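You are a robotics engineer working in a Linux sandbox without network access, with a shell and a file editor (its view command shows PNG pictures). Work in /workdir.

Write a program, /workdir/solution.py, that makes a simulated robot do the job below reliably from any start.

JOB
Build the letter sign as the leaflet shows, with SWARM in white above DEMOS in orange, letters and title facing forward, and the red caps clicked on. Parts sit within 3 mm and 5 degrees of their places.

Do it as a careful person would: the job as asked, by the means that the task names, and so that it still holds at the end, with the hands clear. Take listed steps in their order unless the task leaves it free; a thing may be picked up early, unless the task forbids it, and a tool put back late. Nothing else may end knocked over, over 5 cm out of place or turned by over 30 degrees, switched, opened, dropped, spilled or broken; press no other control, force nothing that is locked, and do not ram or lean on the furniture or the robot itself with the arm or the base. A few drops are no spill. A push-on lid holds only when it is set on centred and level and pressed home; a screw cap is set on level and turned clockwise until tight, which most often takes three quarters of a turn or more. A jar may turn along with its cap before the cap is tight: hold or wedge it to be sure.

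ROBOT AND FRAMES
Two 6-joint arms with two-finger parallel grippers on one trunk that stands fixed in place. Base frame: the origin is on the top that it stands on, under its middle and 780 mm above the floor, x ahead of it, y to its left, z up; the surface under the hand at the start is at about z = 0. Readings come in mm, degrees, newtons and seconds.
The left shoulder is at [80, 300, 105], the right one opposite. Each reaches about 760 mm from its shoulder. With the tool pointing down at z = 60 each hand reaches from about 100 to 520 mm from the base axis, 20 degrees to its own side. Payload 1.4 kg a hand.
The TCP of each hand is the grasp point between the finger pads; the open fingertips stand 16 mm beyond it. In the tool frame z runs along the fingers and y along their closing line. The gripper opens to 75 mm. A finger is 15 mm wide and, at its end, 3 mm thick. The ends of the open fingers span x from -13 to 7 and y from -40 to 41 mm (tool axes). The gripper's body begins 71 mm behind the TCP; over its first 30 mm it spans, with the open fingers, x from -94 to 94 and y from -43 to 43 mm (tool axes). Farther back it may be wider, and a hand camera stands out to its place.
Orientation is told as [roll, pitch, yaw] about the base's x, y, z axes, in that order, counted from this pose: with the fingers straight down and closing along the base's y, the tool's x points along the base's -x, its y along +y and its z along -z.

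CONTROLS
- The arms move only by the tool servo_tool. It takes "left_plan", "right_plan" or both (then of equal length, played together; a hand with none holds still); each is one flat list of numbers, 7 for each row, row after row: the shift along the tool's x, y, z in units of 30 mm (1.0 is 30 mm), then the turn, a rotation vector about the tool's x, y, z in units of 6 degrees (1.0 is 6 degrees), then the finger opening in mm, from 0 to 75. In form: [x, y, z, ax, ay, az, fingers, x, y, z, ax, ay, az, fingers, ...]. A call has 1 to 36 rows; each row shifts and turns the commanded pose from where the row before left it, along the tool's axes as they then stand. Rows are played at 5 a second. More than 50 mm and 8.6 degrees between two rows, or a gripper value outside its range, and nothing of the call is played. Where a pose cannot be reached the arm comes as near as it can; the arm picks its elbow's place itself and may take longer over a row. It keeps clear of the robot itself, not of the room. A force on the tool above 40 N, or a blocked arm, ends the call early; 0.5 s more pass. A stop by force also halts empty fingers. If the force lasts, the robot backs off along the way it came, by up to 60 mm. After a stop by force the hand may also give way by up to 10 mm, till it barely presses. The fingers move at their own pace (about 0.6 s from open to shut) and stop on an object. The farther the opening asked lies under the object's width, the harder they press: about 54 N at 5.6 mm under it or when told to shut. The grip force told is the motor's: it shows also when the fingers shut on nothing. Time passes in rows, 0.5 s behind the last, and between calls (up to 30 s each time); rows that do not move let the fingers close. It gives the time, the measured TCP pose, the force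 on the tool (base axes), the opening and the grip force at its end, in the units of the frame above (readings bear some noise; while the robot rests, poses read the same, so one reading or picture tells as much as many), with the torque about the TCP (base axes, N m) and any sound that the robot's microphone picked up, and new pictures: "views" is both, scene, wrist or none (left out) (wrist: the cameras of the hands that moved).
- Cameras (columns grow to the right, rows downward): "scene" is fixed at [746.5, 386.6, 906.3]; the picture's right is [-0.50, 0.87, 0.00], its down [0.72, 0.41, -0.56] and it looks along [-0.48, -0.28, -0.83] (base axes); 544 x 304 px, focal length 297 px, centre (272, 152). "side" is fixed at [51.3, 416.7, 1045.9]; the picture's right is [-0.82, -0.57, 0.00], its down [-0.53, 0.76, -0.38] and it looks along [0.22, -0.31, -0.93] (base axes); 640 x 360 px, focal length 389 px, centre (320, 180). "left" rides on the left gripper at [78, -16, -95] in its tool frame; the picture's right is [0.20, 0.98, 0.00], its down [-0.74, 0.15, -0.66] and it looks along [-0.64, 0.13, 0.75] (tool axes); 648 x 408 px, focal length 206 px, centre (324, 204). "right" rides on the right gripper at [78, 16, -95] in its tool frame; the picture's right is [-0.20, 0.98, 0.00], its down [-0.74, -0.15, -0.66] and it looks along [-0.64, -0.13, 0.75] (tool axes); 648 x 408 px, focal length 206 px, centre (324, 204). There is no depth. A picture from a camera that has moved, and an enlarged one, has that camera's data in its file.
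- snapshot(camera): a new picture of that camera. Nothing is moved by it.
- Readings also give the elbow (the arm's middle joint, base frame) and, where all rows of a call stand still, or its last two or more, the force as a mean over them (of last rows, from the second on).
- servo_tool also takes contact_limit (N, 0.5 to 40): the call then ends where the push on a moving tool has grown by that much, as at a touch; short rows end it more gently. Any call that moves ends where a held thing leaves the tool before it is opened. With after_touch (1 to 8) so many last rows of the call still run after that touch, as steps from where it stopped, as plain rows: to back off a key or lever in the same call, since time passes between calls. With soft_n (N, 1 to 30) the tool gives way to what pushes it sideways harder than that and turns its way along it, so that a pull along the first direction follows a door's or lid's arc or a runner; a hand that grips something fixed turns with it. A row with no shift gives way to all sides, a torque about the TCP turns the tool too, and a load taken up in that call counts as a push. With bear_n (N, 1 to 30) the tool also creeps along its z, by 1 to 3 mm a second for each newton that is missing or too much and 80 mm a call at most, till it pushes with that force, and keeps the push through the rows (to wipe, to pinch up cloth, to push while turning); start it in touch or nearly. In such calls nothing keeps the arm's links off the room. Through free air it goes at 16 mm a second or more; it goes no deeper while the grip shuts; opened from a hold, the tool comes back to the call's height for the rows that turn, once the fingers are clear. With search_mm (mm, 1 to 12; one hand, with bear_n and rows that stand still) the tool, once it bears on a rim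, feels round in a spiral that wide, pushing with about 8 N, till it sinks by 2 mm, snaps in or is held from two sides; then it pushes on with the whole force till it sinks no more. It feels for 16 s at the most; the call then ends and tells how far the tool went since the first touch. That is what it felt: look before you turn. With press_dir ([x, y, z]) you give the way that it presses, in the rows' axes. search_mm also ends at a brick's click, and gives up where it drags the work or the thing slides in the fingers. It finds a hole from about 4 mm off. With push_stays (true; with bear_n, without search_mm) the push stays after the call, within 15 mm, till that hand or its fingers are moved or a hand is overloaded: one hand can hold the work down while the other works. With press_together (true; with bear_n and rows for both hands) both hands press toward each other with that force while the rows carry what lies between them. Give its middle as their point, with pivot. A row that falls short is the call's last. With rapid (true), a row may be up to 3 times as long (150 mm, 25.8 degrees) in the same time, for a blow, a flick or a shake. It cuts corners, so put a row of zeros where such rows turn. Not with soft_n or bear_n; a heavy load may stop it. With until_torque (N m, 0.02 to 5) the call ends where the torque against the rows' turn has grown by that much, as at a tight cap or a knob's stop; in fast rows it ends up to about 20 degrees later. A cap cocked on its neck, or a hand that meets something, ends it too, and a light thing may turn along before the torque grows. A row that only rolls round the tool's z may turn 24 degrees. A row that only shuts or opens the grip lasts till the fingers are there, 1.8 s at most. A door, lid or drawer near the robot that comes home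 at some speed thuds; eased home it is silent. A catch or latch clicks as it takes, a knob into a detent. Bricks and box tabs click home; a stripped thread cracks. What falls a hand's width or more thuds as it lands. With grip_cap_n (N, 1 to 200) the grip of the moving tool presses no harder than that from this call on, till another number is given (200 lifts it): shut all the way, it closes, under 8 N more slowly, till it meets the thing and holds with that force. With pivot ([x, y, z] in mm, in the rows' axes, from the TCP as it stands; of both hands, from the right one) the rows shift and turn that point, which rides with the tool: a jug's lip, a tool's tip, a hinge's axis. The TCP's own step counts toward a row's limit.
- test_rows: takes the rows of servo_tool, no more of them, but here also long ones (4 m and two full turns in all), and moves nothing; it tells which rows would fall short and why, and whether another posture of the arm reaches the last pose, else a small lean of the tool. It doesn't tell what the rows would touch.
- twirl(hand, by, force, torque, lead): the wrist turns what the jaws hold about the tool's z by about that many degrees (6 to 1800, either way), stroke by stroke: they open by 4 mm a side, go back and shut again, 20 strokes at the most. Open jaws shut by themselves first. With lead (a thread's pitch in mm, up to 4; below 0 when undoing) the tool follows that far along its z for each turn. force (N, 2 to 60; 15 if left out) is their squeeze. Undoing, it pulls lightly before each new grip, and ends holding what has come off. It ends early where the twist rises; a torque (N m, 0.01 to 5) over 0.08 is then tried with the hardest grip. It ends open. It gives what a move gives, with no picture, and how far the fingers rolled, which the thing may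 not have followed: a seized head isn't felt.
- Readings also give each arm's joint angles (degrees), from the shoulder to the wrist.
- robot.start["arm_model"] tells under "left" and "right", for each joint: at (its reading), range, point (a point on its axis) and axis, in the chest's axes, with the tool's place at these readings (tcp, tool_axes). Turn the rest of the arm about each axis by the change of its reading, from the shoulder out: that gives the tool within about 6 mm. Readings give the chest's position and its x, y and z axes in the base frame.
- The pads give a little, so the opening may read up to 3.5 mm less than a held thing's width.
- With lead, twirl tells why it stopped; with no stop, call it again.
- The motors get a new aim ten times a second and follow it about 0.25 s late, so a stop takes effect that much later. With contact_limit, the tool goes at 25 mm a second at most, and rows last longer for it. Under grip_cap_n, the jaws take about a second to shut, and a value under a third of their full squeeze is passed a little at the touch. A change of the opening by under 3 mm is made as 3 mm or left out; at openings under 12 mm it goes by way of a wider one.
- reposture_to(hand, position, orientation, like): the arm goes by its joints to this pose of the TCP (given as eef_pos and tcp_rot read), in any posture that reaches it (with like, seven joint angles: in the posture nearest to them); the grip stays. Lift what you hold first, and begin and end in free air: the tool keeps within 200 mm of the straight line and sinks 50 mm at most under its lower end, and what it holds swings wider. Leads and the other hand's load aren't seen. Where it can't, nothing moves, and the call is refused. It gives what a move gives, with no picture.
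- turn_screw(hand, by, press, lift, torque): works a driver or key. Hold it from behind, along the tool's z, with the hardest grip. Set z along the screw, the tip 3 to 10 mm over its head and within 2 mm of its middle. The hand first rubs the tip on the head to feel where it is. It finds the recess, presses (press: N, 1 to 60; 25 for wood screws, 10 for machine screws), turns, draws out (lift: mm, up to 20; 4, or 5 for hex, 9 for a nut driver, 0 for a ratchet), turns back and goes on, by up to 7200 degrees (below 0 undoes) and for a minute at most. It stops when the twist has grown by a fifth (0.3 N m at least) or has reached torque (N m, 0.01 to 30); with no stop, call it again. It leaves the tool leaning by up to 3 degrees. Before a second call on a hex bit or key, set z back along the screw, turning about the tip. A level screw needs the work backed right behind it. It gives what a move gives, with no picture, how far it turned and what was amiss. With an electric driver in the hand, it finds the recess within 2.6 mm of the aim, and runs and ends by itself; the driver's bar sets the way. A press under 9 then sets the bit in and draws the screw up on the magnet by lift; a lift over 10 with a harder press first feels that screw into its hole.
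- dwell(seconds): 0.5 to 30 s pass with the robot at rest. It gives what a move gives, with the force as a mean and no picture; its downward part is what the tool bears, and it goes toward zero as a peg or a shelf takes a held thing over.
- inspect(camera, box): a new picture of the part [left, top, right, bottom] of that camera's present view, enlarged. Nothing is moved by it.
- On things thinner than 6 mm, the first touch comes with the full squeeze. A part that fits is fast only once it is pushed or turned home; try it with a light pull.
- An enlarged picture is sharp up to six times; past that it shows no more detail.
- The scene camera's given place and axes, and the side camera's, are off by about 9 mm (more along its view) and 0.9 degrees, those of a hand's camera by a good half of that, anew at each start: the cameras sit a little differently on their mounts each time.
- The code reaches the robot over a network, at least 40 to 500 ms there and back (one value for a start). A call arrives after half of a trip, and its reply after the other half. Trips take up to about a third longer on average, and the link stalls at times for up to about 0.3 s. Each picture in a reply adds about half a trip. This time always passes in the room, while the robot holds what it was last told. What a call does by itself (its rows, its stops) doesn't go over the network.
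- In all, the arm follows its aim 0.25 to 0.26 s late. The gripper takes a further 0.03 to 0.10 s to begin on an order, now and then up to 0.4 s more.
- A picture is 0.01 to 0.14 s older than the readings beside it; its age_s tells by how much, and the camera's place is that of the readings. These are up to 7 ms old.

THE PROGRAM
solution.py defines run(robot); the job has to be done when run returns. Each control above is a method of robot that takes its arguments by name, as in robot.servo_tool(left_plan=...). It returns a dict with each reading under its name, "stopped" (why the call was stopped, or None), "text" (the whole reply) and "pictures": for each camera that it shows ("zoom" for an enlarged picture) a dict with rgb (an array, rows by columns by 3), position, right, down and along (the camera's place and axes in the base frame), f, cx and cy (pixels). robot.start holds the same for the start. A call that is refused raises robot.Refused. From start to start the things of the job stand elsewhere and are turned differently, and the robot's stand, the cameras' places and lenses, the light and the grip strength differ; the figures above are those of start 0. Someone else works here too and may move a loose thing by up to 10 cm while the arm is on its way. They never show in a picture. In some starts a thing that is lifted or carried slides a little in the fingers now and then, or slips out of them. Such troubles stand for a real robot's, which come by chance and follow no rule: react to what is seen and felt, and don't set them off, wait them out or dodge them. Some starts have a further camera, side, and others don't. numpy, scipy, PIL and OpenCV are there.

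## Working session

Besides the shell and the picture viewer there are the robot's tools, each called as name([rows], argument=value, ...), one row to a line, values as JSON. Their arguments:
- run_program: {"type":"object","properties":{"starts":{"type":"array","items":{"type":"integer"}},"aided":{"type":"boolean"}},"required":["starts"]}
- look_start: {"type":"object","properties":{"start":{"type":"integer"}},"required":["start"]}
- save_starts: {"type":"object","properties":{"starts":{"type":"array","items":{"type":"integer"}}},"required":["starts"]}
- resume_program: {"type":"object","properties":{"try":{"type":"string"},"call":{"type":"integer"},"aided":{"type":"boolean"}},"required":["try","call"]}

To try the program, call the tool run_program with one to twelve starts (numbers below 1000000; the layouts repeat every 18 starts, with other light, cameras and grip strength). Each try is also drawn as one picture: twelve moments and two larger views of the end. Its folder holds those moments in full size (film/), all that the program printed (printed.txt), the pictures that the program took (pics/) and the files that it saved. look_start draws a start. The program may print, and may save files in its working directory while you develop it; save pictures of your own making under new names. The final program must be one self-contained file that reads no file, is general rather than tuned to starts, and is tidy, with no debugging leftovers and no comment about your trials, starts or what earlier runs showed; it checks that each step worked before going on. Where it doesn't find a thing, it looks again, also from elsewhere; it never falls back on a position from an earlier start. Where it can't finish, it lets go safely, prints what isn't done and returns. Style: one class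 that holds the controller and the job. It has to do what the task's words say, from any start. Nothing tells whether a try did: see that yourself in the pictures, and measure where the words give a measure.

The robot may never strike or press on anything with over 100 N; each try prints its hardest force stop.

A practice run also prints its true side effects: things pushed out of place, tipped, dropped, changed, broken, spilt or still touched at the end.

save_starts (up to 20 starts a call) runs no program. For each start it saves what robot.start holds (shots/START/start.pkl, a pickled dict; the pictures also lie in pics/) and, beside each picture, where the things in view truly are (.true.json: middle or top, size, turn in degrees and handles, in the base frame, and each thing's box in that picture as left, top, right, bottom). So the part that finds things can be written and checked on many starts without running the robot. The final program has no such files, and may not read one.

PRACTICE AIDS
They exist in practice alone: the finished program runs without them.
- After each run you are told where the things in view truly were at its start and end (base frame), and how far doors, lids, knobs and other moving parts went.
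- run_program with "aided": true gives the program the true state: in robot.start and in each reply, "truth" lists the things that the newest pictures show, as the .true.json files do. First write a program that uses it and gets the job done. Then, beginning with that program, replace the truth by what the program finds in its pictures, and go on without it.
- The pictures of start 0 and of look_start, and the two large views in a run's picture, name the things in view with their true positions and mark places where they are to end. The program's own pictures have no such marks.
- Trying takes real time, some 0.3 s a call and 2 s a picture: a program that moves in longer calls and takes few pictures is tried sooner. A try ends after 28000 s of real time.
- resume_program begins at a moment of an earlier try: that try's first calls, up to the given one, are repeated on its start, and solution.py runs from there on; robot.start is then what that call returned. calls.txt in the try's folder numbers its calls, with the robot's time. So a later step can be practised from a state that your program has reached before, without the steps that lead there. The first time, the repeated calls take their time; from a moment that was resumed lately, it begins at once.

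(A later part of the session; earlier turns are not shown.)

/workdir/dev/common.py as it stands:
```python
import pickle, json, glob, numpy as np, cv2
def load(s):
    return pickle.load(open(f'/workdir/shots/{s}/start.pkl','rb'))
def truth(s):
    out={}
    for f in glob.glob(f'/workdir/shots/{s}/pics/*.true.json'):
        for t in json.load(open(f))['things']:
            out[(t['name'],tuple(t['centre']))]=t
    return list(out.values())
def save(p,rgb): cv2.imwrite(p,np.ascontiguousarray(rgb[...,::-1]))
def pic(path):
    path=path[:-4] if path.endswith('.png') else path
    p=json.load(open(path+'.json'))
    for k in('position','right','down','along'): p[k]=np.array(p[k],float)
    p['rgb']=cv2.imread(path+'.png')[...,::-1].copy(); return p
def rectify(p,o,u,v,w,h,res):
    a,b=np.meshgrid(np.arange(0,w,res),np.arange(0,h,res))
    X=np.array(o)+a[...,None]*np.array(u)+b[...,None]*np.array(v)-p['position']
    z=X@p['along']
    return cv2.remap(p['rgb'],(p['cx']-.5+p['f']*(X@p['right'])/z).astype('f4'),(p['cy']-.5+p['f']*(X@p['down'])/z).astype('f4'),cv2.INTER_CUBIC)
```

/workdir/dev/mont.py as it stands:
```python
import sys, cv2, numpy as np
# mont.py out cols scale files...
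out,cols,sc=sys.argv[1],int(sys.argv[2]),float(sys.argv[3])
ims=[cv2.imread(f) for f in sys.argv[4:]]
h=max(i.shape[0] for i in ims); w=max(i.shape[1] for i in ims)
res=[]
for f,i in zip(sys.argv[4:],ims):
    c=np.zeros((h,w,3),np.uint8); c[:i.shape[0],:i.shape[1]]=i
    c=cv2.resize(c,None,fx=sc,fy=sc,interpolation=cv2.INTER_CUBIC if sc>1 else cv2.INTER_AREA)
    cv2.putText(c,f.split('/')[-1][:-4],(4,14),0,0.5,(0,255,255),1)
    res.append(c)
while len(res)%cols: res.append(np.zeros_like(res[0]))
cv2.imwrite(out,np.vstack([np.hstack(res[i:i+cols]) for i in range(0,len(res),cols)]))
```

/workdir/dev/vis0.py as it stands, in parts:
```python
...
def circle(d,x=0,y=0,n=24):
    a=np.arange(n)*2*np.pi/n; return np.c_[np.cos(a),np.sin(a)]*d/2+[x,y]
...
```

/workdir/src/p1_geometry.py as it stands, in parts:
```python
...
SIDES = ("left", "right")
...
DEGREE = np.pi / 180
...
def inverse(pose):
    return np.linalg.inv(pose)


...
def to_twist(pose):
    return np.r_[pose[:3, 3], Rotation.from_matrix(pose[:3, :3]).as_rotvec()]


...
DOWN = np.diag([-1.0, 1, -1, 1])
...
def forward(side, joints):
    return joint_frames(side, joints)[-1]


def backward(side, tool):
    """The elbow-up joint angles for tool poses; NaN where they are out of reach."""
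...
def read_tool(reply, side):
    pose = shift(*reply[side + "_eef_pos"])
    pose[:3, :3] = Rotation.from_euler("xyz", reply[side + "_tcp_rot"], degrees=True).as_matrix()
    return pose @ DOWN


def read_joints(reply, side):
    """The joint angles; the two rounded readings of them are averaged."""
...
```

```bash
cd /workdir; ls runs/009_start1 runs/009_start1/pics | head -60; cut -c1-260 runs/009_start1/calls.txt | head -8
```

```text
runs/009_start1:
calls.txt
film
film.png
log.pkl
pics
printed.txt
solution.py

runs/009_start1/pics:
000_left.json
000_left.png
000_right.json
000_right.png
000_scene.json
000_scene.png
000_side.json
000_side.png
006_left.json
006_left.png
007_left.json
007_left.png
009_left.json
009_left.png
010_left.json
010_left.png
012_left.json
012_left.png
014_left.json
014_left.png
015_left.json
015_left.png
016_left.json
016_left.png
019_right.json
019_right.png
021_right.json
021_right.png
022_right.json
022_right.png
023_right.json
023_right.png
025_right.json
025_right.png
026_right.json
026_right.png
027_right.json
027_right.png
029_right.json
029_right.png
1 1.2 s servo_tool
2 3.1 s servo_tool
3 4.3 s servo_tool
4 7.0 s servo_tool
5 11.6 s servo_tool
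6 13.8 s servo_tool
7 16.4 s servo_tool
8 20.2 s servo_tool
```

```bash
cd /workdir; python3 - <<'EOF'
import pickle,glob,re
for d in sorted(glob.glob('runs/009*')+glob.glob('runs/010*')):
    for s,r in pickle.load(open(d+'/log.pkl','rb')):
        if r['stopped'] or 'reach' in r['text'] or 'meet' in r['text']: print(d,s,r['stopped'],[l for l in r['text'].split('\n') if 'reach' in l or 'meet' in l])
print(r['text'])
print(r['pictures'])
EOF
cd dev; python3 mont.py ../v/a.png 4 0.62 $(ls ../runs/009_start0/pics/*.png | grep -v 000_)
```

```text
runs/009_start1 right None ["right hand out of reach, approached as far as the arm can: row 6 (row 6: the arm would meet the robot's body; short by 7.0 mm and 3.0 degrees)"]
time: 56.9
left_eef_pos: [292.7, 575.2, 276.0]
left_tcp_rot: [-0.1, -49.2, 49.3]
left_force: [1.5, -0.2, 1.4]
left_mean force: [0.57, 0.36, 0.83]
left_moment: [-0.04, 0.01, -0.05]
left_opening: 75.0
left_finger_force: 0.0
left_joint angles: [-50.0, -9.5, 0.0, 89.7, 50.7, 89.4, -0.5]
left_elbow: [45.0, 281.8, 365.0]
right_eef_pos: [325.4, -225.5, 201.9]
right_tcp_rot: [-7.6, -12.0, 46.6]
right_force: [0.3, -0.6, 0.7]
right_mean force: [1.36, 0.66, 1.21]
right_moment: [0.01, 0.01, -0.03]
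right_opening: 75.0
right_finger_force: 0.0
right_joint angles: [20.6, -1.4, 0.0, 87.8, 79.4, 91.6, -25.5]
right_elbow: [72.8, -295.0, 369.0]
right joints allow a turn about the tool's z of: [150.0, -90.0]
chest position: [0.2, 0.0, 105.0]
chest axes: [[1.0, 0.0, 0.0], [0.0, 1.0, 0.0], [0.0, 0.0, 1.0]]
{'right': {'position': array([ 239. , -274.1,  276.5]), 'right': array([-0.5506,  0.8304, -0.0851]), 'down': array([0.447 , 0.3794, 0.8101]), 'along': array([ 0.705 ,  0.408 , -0.5802]), 'f': 206.2, 'cx': 324.0, 'cy': 204.0, 'age_s': 0.031}}
```

View /workdir/v/a.png

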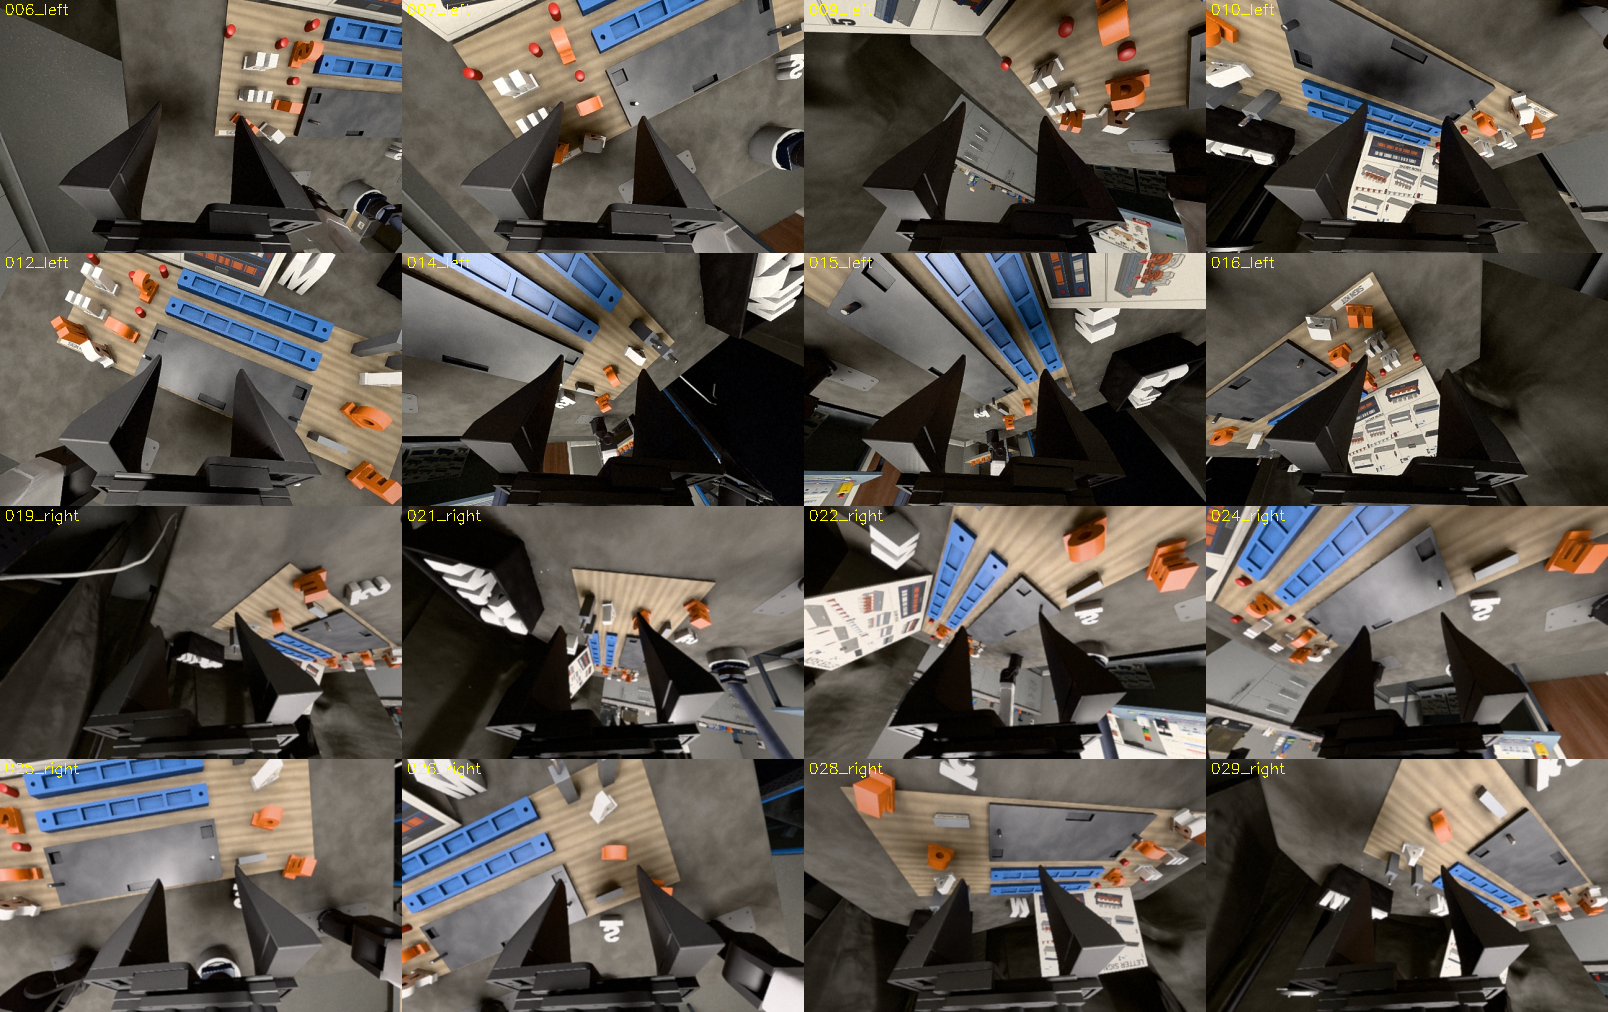

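```bash
cd /workdir/dev; ls ../runs/009_start1/film; python3 mont.py ../v/a.png 2 1.2 ../runs/009_start1/pics/000_s*.png ../runs/009_start1/pics/019_right.png ../runs/009_start1/film/03*.png; python3 - <<'EOF'
import pickle
L=pickle.load(open('/workdir/runs/009_start1/log.pkl','rb'))
for s,r in L[8:11]: print(r['right_joint angles'],r['text'][-200:] if 'meet' in r['text'] else '')
EOF
```

```text
00_0s.png
01_7s.png
02_14s.png
03_20s.png
04_26s.png
05_34s.png
06_34s.png
07_40s.png
08_47s.png
09_55s.png
10_60s.png
11_60s.png
[-28.6, -20.2, 0.0, 102.7, 87.1, 62.3, -87.6] 
[9.2, -1.8, 0.0, 84.8, 84.7, 61.4, -113.2] 
[53.2, 0.7, 0.0, 76.2, 78.8, 69.1, -106.0] 
```

View /workdir/v/a.png

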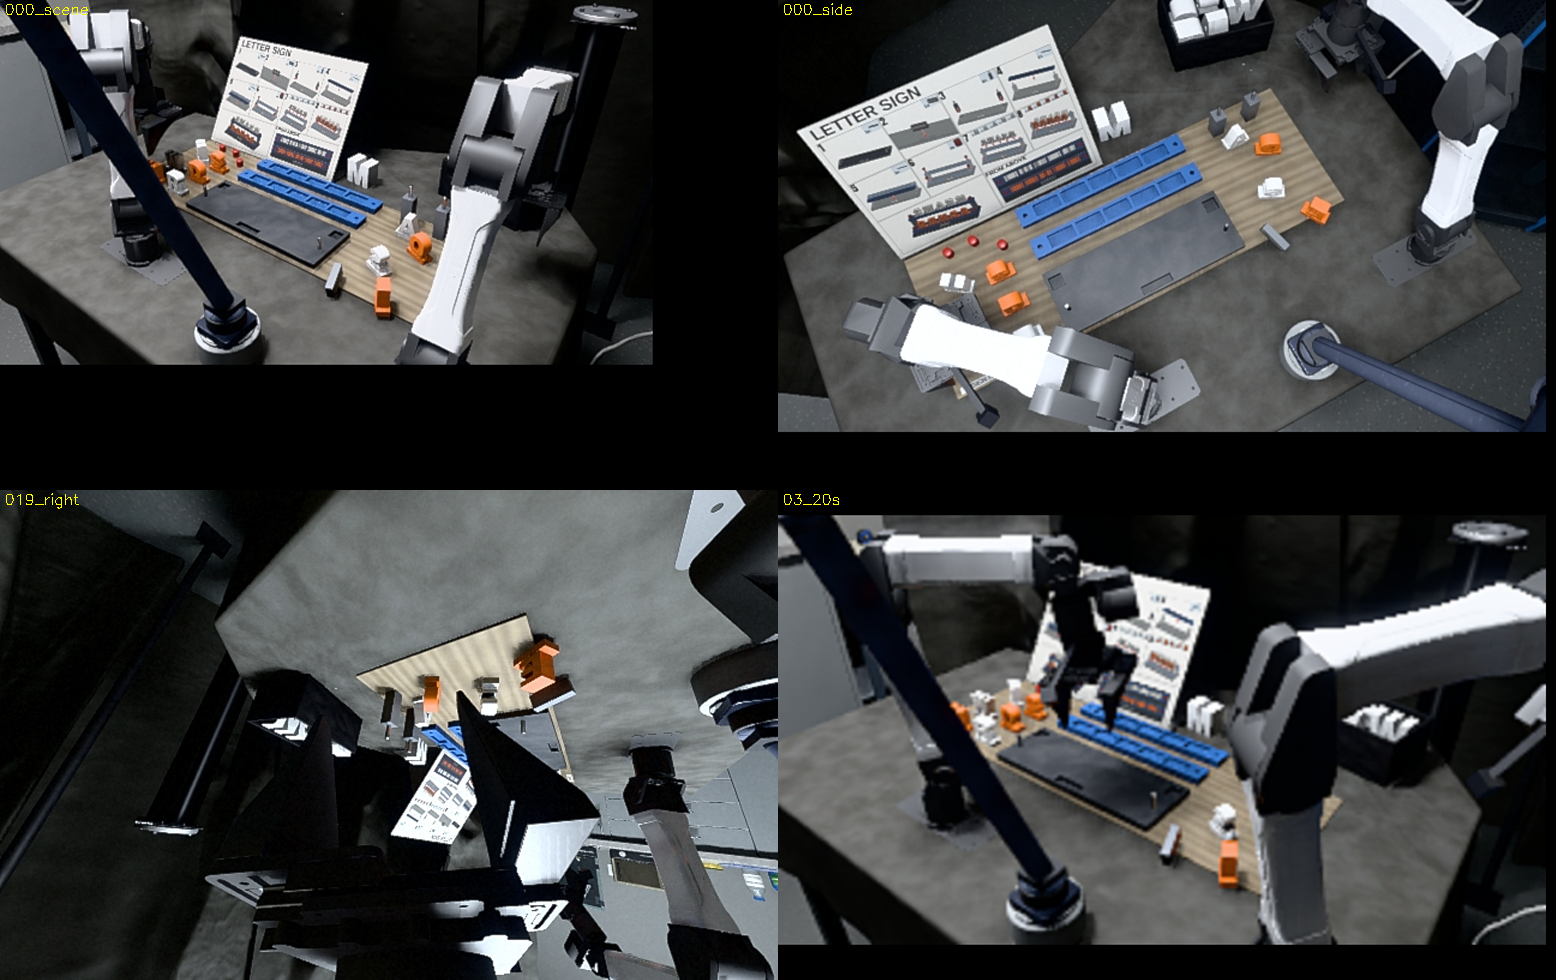

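```bash
cd /workdir/dev; python3 - <<'EOF'
import sys;sys.path.insert(0,'/workdir/src')
from p1_geometry import *
from common import *
np.set_printoptions(precision=0,suppress=True,linewidth=150)
for s in range(18):
    r=load(s);print(s,*[(read_joints(r,k),np.array(r[k+'_eef_pos'])) for k in SIDES])
EOF
```

```text
0 (array([ -1.,  25., -14., -11.,  -1.,   1.]), array([398., 294., 116.])) (array([  1.,  26., -16.,  -9.,   1.,  -1.]), array([ 400., -295.,  121.]))
1 (array([ 45.,   5.,  11., -16.,   0., -44.]), array([224., 509., 118.])) (array([  0.,  26., -17.,  -7.,   1.,  -1.]), array([ 396., -295.,  125.]))
2 (array([ -0.,  25., -14., -11.,  -1.,   1.]), array([398., 295., 115.])) (array([  0.,  26., -16.,  -8.,   1.,  -1.]), array([ 398., -295.,  121.]))
3 (array([ -1.,  25., -14., -11.,  -1.,   1.]), array([399., 294., 116.])) (array([  0.,  26., -16.,  -9.,   1.,  -1.]), array([ 399., -295.,  121.]))
4 (array([ -0.,  25., -15.,  -9.,  -1.,   1.]), array([392., 295., 120.])) (array([  1.,  26., -16.,  -9.,   1.,  -1.]), array([ 398., -295.,  121.]))
5 (array([ -0.,  25., -14., -10.,  -1.,   1.]), array([397., 294., 116.])) (array([  0.,  26., -16.,  -9.,   1.,  -1.]), array([ 399., -295.,  121.]))
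6 (array([ -0.,  25., -14., -10.,  -1.,   1.]), array([396., 295., 116.])) (array([  0.,  26., -16.,  -9.,   1.,  -1.]), array([ 399., -295.,  121.]))
7 (array([ -1.,  25., -14.,  -9.,  -1.,   1.]), array([392., 295., 118.])) (array([  1.,  26., -16.,  -9.,   1.,   0.]), array([ 399., -295.,  121.]))
8 (array([ -1.,  25., -13., -11.,  -1.,   1.]), array([393., 294., 113.])) (array([  1.,  25., -16.,  -9.,   0.,  -1.]), array([ 400., -295.,  124.]))
9 (array([ -1.,  25., -14., -11.,  -1.,   1.]), array([397., 295., 115.])) (array([  1.,  26., -16.,  -9.,   1.,  -1.]), array([ 399., -295.,  120.]))
10 (array([ -1.,  25., -13., -12.,  -1.,   1.]), array([400., 295., 113.])) (array([  0.,  26., -17.,  -8.,   1.,  -1.]), array([ 395., -295.,  123.]))
11 (array([ -0.,  25., -14., -10.,  -1.,   1.]), array([396., 295., 116.])) (array([  0.,  26., -16.,  -8.,   1.,  -1.]), array([ 399., -295.,  121.]))
12 (array([ -0.,  25., -14., -11.,  -1.,   1.]), array([398., 295., 115.])) (array([  0.,  26., -16.,  -9.,   0.,  -1.]), array([ 400., -296.,  120.]))
13 (array([ -0.,  25., -14., -11.,  -1.,   1.]), array([398., 295., 116.])) (array([  0.,  26., -16.,  -9.,   1.,  -1.]), array([ 398., -295.,  120.]))
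14 (array([ -0.,  25., -14., -11.,  -1.,   1.]), array([398., 295., 116.])) (array([  1.,  26., -17.,  -8.,   1.,  -1.]), array([ 398., -294.,  122.]))
15 (array([ -0.,  25., -14., -10.,  -0.,   1.]), array([394., 295., 116.])) (array([  0.,  26., -16.,  -8.,   1.,  -0.]), array([ 398., -295.,  121.]))
16 (array([ 44.,   5.,  12., -16.,   0., -44.]), array([226., 505., 115.])) (array([  1.,  26., -16.,  -8.,   1.,  -1.]), array([ 398., -294.,  121.]))
17 (array([ -1.,  25., -14., -11.,  -1.,   1.]), array([399., 294., 114.])) (array([  0.,  26., -16.,  -9.,   1.,  -1.]), array([ 399., -295.,  121.]))
```

```bash
cd /workdir/dev; cat > e7.py <<'EOF'

np.set_printoptions(precision=2,suppress=True,linewidth=150)
def run(robot):
    aim={s:read_tool(robot.start,s) for s in SIDES}
    def rows_of(s,poses):
        rows=[];a=aim[s]
        for p in poses:
            t=to_twist(inverse(a)@p);a=p;rows.append([*(t[:3]/30),*(t[3:]/DEGREE/6),75])
        return rows
    def note(r): 
        for l in r['text'].split('\n'):
            if 'reach' in l or 'meet' in l or 'short' in l: print('   ',l[:330])
    def play(s,poses,**kw):
        rows=rows_of(s,poses);aim[s]=poses[-1]
        while rows:
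            r=robot.servo_tool(**{s+'_plan':[float(x) for x in np.ravel(rows[:36])]},**(kw if len(rows)<=36 else {}));rows=rows[36:];note(r)
        return r
    def way(s,q):
        a=backward(s,aim[s])
        for n in range(1,200):
            T=forward(s,a+(q-a)*np.linspace(0,1,n+1)[:,None]);t=np.array([to_twist(inverse(x)@y) for x,y in zip(T,T[1:])])
            if np.linalg.norm(t[:,:3],axis=1).max()<48 and np.linalg.norm(t[:,3:],axis=1).max()<8.4*DEGREE: return list(T[1:])
    band=np.array([.3,.75,.6,.6,.48,.34])
    def dither(s,tag):
        q=backward(s,aim[s]);r=play(s,[forward(s,q+band*a*(-1)**i) for i,a in enumerate(np.linspace(1.8,.6,8)) for _ in range(2)]+[aim[s]]*2)
        print(tag,read_joints(r,s)-q)
    def sync(s,q):
        T=forward(s,q);t0=robot.dwell(seconds=.5)['time']
        r=robot.reposture_to(hand=s,position=[float(x) for x in T[:3,3]],orientation=[float(x) for x in Rotation.from_matrix((T@DOWN)[:3,:3]).as_euler('xyz',degrees=True)],like=[float(x) for x in last[s+'_joint angles']])
        aim[s]=T;print('sync',r['time']-t0,read_joints(r,s)-q,r['stopped'],r['text'][:100].split('\n')[0])
    s='right'
    q=backward(s,aim[s]);q[1]-=20;play(s,way(s,q));dither(s,'first')
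    for p in ([-50,-10,0,-40,0,0],[-35,-10,0,-40,0,0],[-35,-25,15,-30,0,0],[-60,-25,15,-30,0,0]):
        t=robot.test_rows(right_plan=[float(x) for x in np.ravel(rows_of(s,way(s,np.array(p,float))))]);print(p,t['text'][:300])
    last=play(s,way(s,np.array([-50.,-10,0,-40,0,0])));dither(s,'park')
    sync(s,read_joints(last,s));dither(s,'synced')
    last=play(s,way(s,np.array([20.,0,0,-20,10,30])));dither(s,'far')
    sync(s,read_joints(last,s)+1);dither(s,'synced')
    last=play(s,way(s,np.array([-10.,0,0,-20,10,-30])));dither(s,'far')
EOF
cat ../src/p1_geometry.py e7.py > ../solution.py
```

```text
(no output)
```

run_program(starts=[1], aided=true)

```text
start 1: the program ran to its end; ended at 39 s after 18 calls; force stops 0; side effects: none; picture: runs/011_start1/film.png
truly, at the start (base frame, mm): sign base middle [281.0, 182.0, 28.0], turned -90.0 degrees; title block middle [208.0, -53.0, 20.0], turned -162.0 degrees; letter rail middle [394.0, 182.0, 14.0], turned -90.0 degrees; letter rail middle [463.0, 182.0, 14.0], turned -90.0 degrees; square riser middle [457.0, -68.0, 55.0], turned -90.0 degrees; square riser middle [457.0, -143.0, 55.0], turned -90.0 degrees; sign letter s middle [291.0, -97.0, 32.0], turned 65.0 degrees; sign letter w middle [317.0, 512.0, 32.0], turned -90.0 degrees; sign letter a middle [419.0, -91.0, 32.0], turned -89.0 degrees; sign letter r middle [252.0, 427.0, 32.0], turned -90.0 degrees; sign letter m middle [396.0, 503.0, 32.0], turned -124.0 degrees; sign letter d middle [317.0, 427.0, 32.0], turned -90.0 degrees; sign letter e middle [215.0, -149.0, 32.0], turned 33.0 degrees; sign letter m middle [252.0, 512.0, 32.0], turned -90.0 degrees; sign letter o middle [373.0, -139.0, 32.0], turned -113.0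 degrees; sign letter s middle [382.0, 427.0, 32.0], turned -90.0 degrees
truly, at the end (base frame, mm): sign base middle [281.0, 182.0, 28.0], turned -90.0 degrees; title block middle [208.0, -53.0, 20.0], turned -162.0 degrees; letter rail middle [394.0, 182.0, 14.0], turned -90.0 degrees; letter rail middle [463.0, 182.0, 14.0], turned -90.0 degrees; square riser middle [457.0, -68.0, 55.0], turned -90.0 degrees; square riser middle [457.0, -143.0, 55.0], turned -90.0 degrees; sign letter s middle [291.0, -97.0, 32.0], turned 65.0 degrees; sign letter w middle [317.0, 512.0, 32.0], turned -90.0 degrees; sign letter a middle [419.0, -91.0, 32.0], turned -89.0 degrees; sign letter r middle [252.0, 427.0, 32.0], turned -90.0 degrees; sign letter m middle [396.0, 503.0, 32.0], turned -124.0 degrees; sign letter d middle [317.0, 427.0, 32.0], turned -90.0 degrees; sign letter e middle [215.0, -149.0, 32.0], turned 33.0 degrees; sign letter m middle [252.0, 512.0, 32.0], turned -90.0 degrees; sign letter o middle [373.0, -139.0, 32.0], turned -113.0 degrees; sign letter s middle [382.0, 427.0, 32.0], turned -90.0 degrees
first [-0.03  0.17 -0.01 -0.06  0.01 -0.09]
[-50, -10, 0, -40, 0, 0] every row is in reach
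[-35, -10, 0, -40, 0, 0] every row is in reach
[-35, -25, 15, -30, 0, 0] every row is in reach
[-60, -25, 15, -30, 0, 0] every row is in reach
park [ 9.07  1.49 -0.02  3.21 16.13  0.23]
sync 0.7000000000000011 [ 0.    0.25  0.55 -0.21 -0.09 -0.04] None time: 14.3
synced [ 0.01  0.16 -0.04  0.12  0.21 -0.04]
far [ 0.    0.21 -0.08  0.01 -0.09  0.  ]
sync 0.6999999999999993 [-0.19 -0.4  -0.49 -0.3  -0.49 -0.34] None time: 27.3
synced [ 0.05 -0.01  0.2  -0.02 -0.14  0.09]
far [-0.01 -0.09  0.15 -0.17 -0.    0.01]
```

```bash
cd /workdir/dev; sed -i "s/    def note(r): /    def note(r):\n        if r['stopped']: print('STOP',r['stopped'],r['right_joint angles'],r['right_eef_pos'],r['right_force'],r['text'][-300:]);robot.snapshot(camera='side');robot.snapshot(camera='scene');robot.snapshot(camera='right')/" e7.py; sed -i '/sync(s,read_joints(last,s));dither/,$d' e7.py; cat ../src/p1_geometry.py e7.py > ../solution.py; tail -5 e7.py
```

```text
    s='right'
    q=backward(s,aim[s]);q[1]-=20;play(s,way(s,q));dither(s,'first')
    for p in ([-50,-10,0,-40,0,0],[-35,-10,0,-40,0,0],[-35,-25,15,-30,0,0],[-60,-25,15,-30,0,0]):
        t=robot.test_rows(right_plan=[float(x) for x in np.ravel(rows_of(s,way(s,np.array(p,float))))]);print(p,t['text'][:300])
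    last=play(s,way(s,np.array([-50.,-10,0,-40,0,0])));dither(s,'park')
```

run_program(starts=[1], aided=true)

```text
start 1: the program ran to its end; ended at 13 s after 11 calls; force stops 0; side effects: none; picture: runs/012_start1/film.png
truly, at the start (base frame, mm): sign base middle [281.0, 182.0, 28.0], turned -90.0 degrees; title block middle [208.0, -53.0, 20.0], turned -162.0 degrees; letter rail middle [394.0, 182.0, 14.0], turned -90.0 degrees; letter rail middle [463.0, 182.0, 14.0], turned -90.0 degrees; square riser middle [457.0, -68.0, 55.0], turned -90.0 degrees; square riser middle [457.0, -143.0, 55.0], turned -90.0 degrees; sign letter s middle [291.0, -97.0, 32.0], turned 65.0 degrees; sign letter w middle [317.0, 512.0, 32.0], turned -90.0 degrees; sign letter a middle [419.0, -91.0, 32.0], turned -89.0 degrees; sign letter r middle [252.0, 427.0, 32.0], turned -90.0 degrees; sign letter m middle [396.0, 503.0, 32.0], turned -124.0 degrees; sign letter d middle [317.0, 427.0, 32.0], turned -90.0 degrees; sign letter e middle [215.0, -149.0, 32.0], turned 33.0 degrees; sign letter m middle [252.0, 512.0, 32.0], turned -90.0 degrees; sign letter o middle [373.0, -139.0, 32.0], turned -113.0 degrees; sign letter s middle [382.0, 427.0, 32.0], turned -90.0 degrees
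truly, at the end (base frame, mm): sign base middle [281.0, 182.0, 28.0], turned -90.0 degrees; title block middle [208.0, -53.0, 20.0], turned -162.0 degrees; letter rail middle [394.0, 182.0, 14.0], turned -90.0 degrees; letter rail middle [463.0, 182.0, 14.0], turned -90.0 degrees; square riser middle [457.0, -68.0, 55.0], turned -90.0 degrees; square riser middle [457.0, -143.0, 55.0], turned -90.0 degrees; sign letter s middle [291.0, -97.0, 32.0], turned 65.0 degrees; sign letter w middle [317.0, 512.0, 32.0], turned -90.0 degrees; sign letter a middle [419.0, -91.0, 32.0], turned -89.0 degrees; sign letter r middle [252.0, 427.0, 32.0], turned -90.0 degrees; sign letter m middle [396.0, 503.0, 32.0], turned -124.0 degrees; sign letter d middle [317.0, 427.0, 32.0], turned -90.0 degrees; sign letter e middle [215.0, -149.0, 32.0], turned 33.0 degrees; sign letter m middle [252.0, 512.0, 32.0], turned -90.0 degrees; sign letter o middle [373.0, -139.0, 32.0], turned -113.0 degrees; sign letter s middle [382.0, 427.0, 32.0], turned -90.0 degrees
first [-0.03  0.17 -0.01 -0.06  0.01 -0.09]
[-50, -10, 0, -40, 0, 0] every row is in reach
[-35, -10, 0, -40, 0, 0] every row is in reach
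[-35, -25, 15, -30, 0, 0] every row is in reach
[-60, -25, 15, -30, 0, 0] every row is in reach
STOP stopped in row 8 (right hand): the arm was blocked (hand on something outside); the commanded pose is now the measured one [-41.2, -8.7, 0.0, 89.3, 53.4, 71.0, -0.4] [356.5, -488.7, 273.1] [0.8, 0.2, 0.2] ts allow a turn about the tool's z of: [120.0, -120.0]
chest position: [-0.1, -0.4, 104.9]
chest axes: [[1.0, -0.0003, 0.0], [0.0003, 1.0, 0.0], [0.0, 0.0, 1.0]]
stops so far: 1
stopped in row 8 (right hand): the arm was blocked (hand on something outside); the commanded pose is now the measured one
park [ 9.02  1.4   0.02  3.1  16.09  0.19]
```

```bash
cd /workdir/dev; ls ../runs/012_start1/pics; python3 mont.py ../v/a.png 2 1.2 $(ls ../runs/012_start1/pics/*.png | grep -v 000_) ../shots/1/pics/000_right.png; cat ../runs/012_start1/pics/000_scene.json
```

```text
000_left.json
000_left.png
000_right.json
000_right.png
000_scene.json
000_scene.png
000_side.json
000_side.png
009_side.json
009_side.png
010_scene.json
010_scene.png
011_right.json
011_right.png
{"position": [-341.6, -440.3, 627.0], "right": [0.5919, -0.806, 0.0], "down": [-0.4133, -0.3036, -0.8585], "along": [0.6919, 0.5082, -0.5128], "f": 417.6, "cx": 272.0, "cy": 152.0, "age_s": 0.102}
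```

View /workdir/v/a.png

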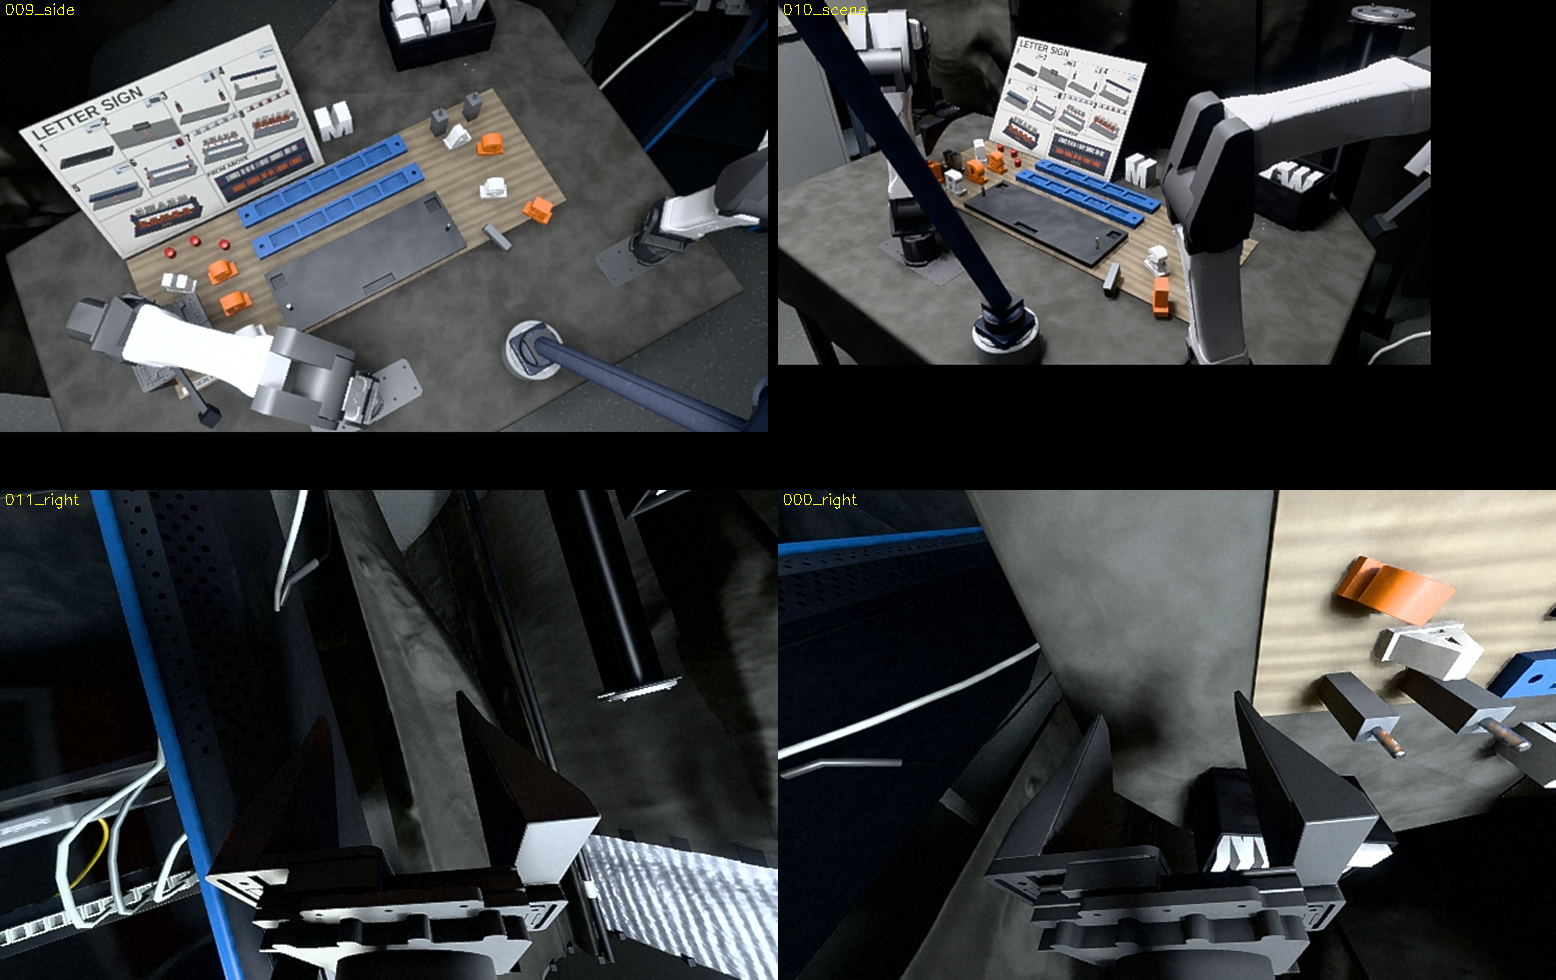

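```bash
cd /workdir/dev
python3 - <<'EOF'
import pickle,numpy as np,cv2
S=pickle.load(open('s2.pkl','rb'))
im=np.full((2*400,4*400,3),255,'u1')
for i,(k,(loops,th,fh,fw,fd)) in enumerate(S.items()):
    print(k,np.round([th,fh,fw,fd],2))
    o=np.array([200+400*(i%4),390+400*(i//4)])
    for l in loops:
        l=l+[0,1.6];print('  ',' '.join('%.1f,%.1f'%tuple(p) for p in l))
        P=(o+l*[7,-7]).astype('i4');cv2.polylines(im,[P],1,(0,0,0),1,cv2.LINE_AA)
        for p in P: cv2.circle(im,tuple(int(x) for x in p),2,(0,0,255),-1)
    cv2.rectangle(im,tuple(int(x) for x in o+[-175,0]),tuple(int(x) for x in o+[175,-84]),(255,0,0))
cv2.imwrite('../v/a.png',im)
EOF
```

```text
s [10.91 10.25 50.   24.  ]
   -17.4,24.3 -6.1,25.1 -5.4,21.8 -1.3,21.0 5.4,20.4 6.0,24.7 3.6,26.9 -0.3,28.2 -8.0,30.7 -13.1,33.2 -16.3,40.1 -15.1,45.5 -9.8,50.6 -0.6,52.0 9.0,50.9 14.8,46.1 16.4,40.6 5.7,39.9 4.6,42.8 1.1,44.3 -4.2,44.0 -5.7,41.8 -4.1,39.2 1.6,37.4 8.3,35.0 15.8,29.5 17.6,23.4 15.6,17.9 8.9,13.4 0.0,11.8 -8.4,12.6 -15.0,17.1
w [10.86 10.35 50.   23.99]
   -24.7,51.9 -14.1,51.8 -10.5,30.1 -5.2,51.8 5.4,51.7 10.5,30.1 14.2,51.8 24.9,51.8 16.5,12.4 5.5,12.0 -0.0,36.1 -5.3,12.6 -16.4,12.3
a [10.89 10.13 50.   24.05]
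   -20.9,12.1 -6.7,51.5 6.7,51.6 20.9,12.0 9.0,11.8 6.7,19.0 -6.7,19.1 -9.2,11.7
   -4.3,28.0 0.0,42.1 4.3,27.9
r [10.93 10.38 50.   24.05]
   -18.6,52.0 2.0,51.9 7.9,51.8 13.0,49.2 16.1,45.1 16.8,40.3 15.6,36.0 12.3,31.9 8.4,30.7 18.6,12.4 4.7,12.8 -4.3,28.5 -6.6,28.7 -6.7,12.6 -18.6,12.2
   -6.4,44.6 0.6,44.6 3.3,43.7 5.0,41.0 4.2,38.3 0.6,35.2 -7.2,35.5
m [10.93 10.19 50.   24.02]
   -20.7,51.8 -5.2,51.7 0.0,29.4 5.3,51.8 20.7,51.7 20.7,12.4 10.7,12.4 10.8,40.5 4.3,12.6 -4.2,12.4 -10.6,39.9 -10.6,12.6 -20.7,12.4
d [10.89 10.33 50.   23.99]
   -17.9,52.0 -0.6,51.9 4.2,51.6 9.9,49.4 14.4,45.3 17.6,39.3 18.2,31.7 17.4,24.8 14.5,19.0 9.6,15.3 4.8,12.9 -1.8,12.6 -18.0,12.4
   -6.3,43.3 -2.1,43.3 1.2,42.4 4.4,39.4 6.3,34.0 5.5,28.3 1.9,21.9 -3.3,20.7 -6.3,22.0
e [10.88 10.28 50.   24.05]
   -16.4,51.9 15.7,51.9 15.7,43.8 -4.7,43.8 -4.6,37.0 13.6,36.6 13.7,28.4 -4.8,28.2 -4.6,21.9 16.4,20.8 16.4,12.3 -16.3,12.2
o [10.87 10.36 50.   24.07]
   20.0,33.3 19.4,39.2 16.2,45.9 11.5,49.9 6.5,51.8 0.1,52.0 -7.1,51.7 -12.7,49.3 -16.9,45.0 -19.7,39.1 -20.2,32.7 -19.6,25.4 -16.8,19.0 -12.8,15.7 -7.6,12.7 0.0,12.9 7.7,12.7 12.8,15.8 16.9,19.4 19.4,26.2
   7.9,33.8 6.4,39.0 3.2,42.5 -0.2,43.3 -3.7,42.3 -7.1,38.9 -8.5,32.9 -7.4,27.8 -4.5,22.4 -0.5,20.7 4.8,22.5 7.2,27.0
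```

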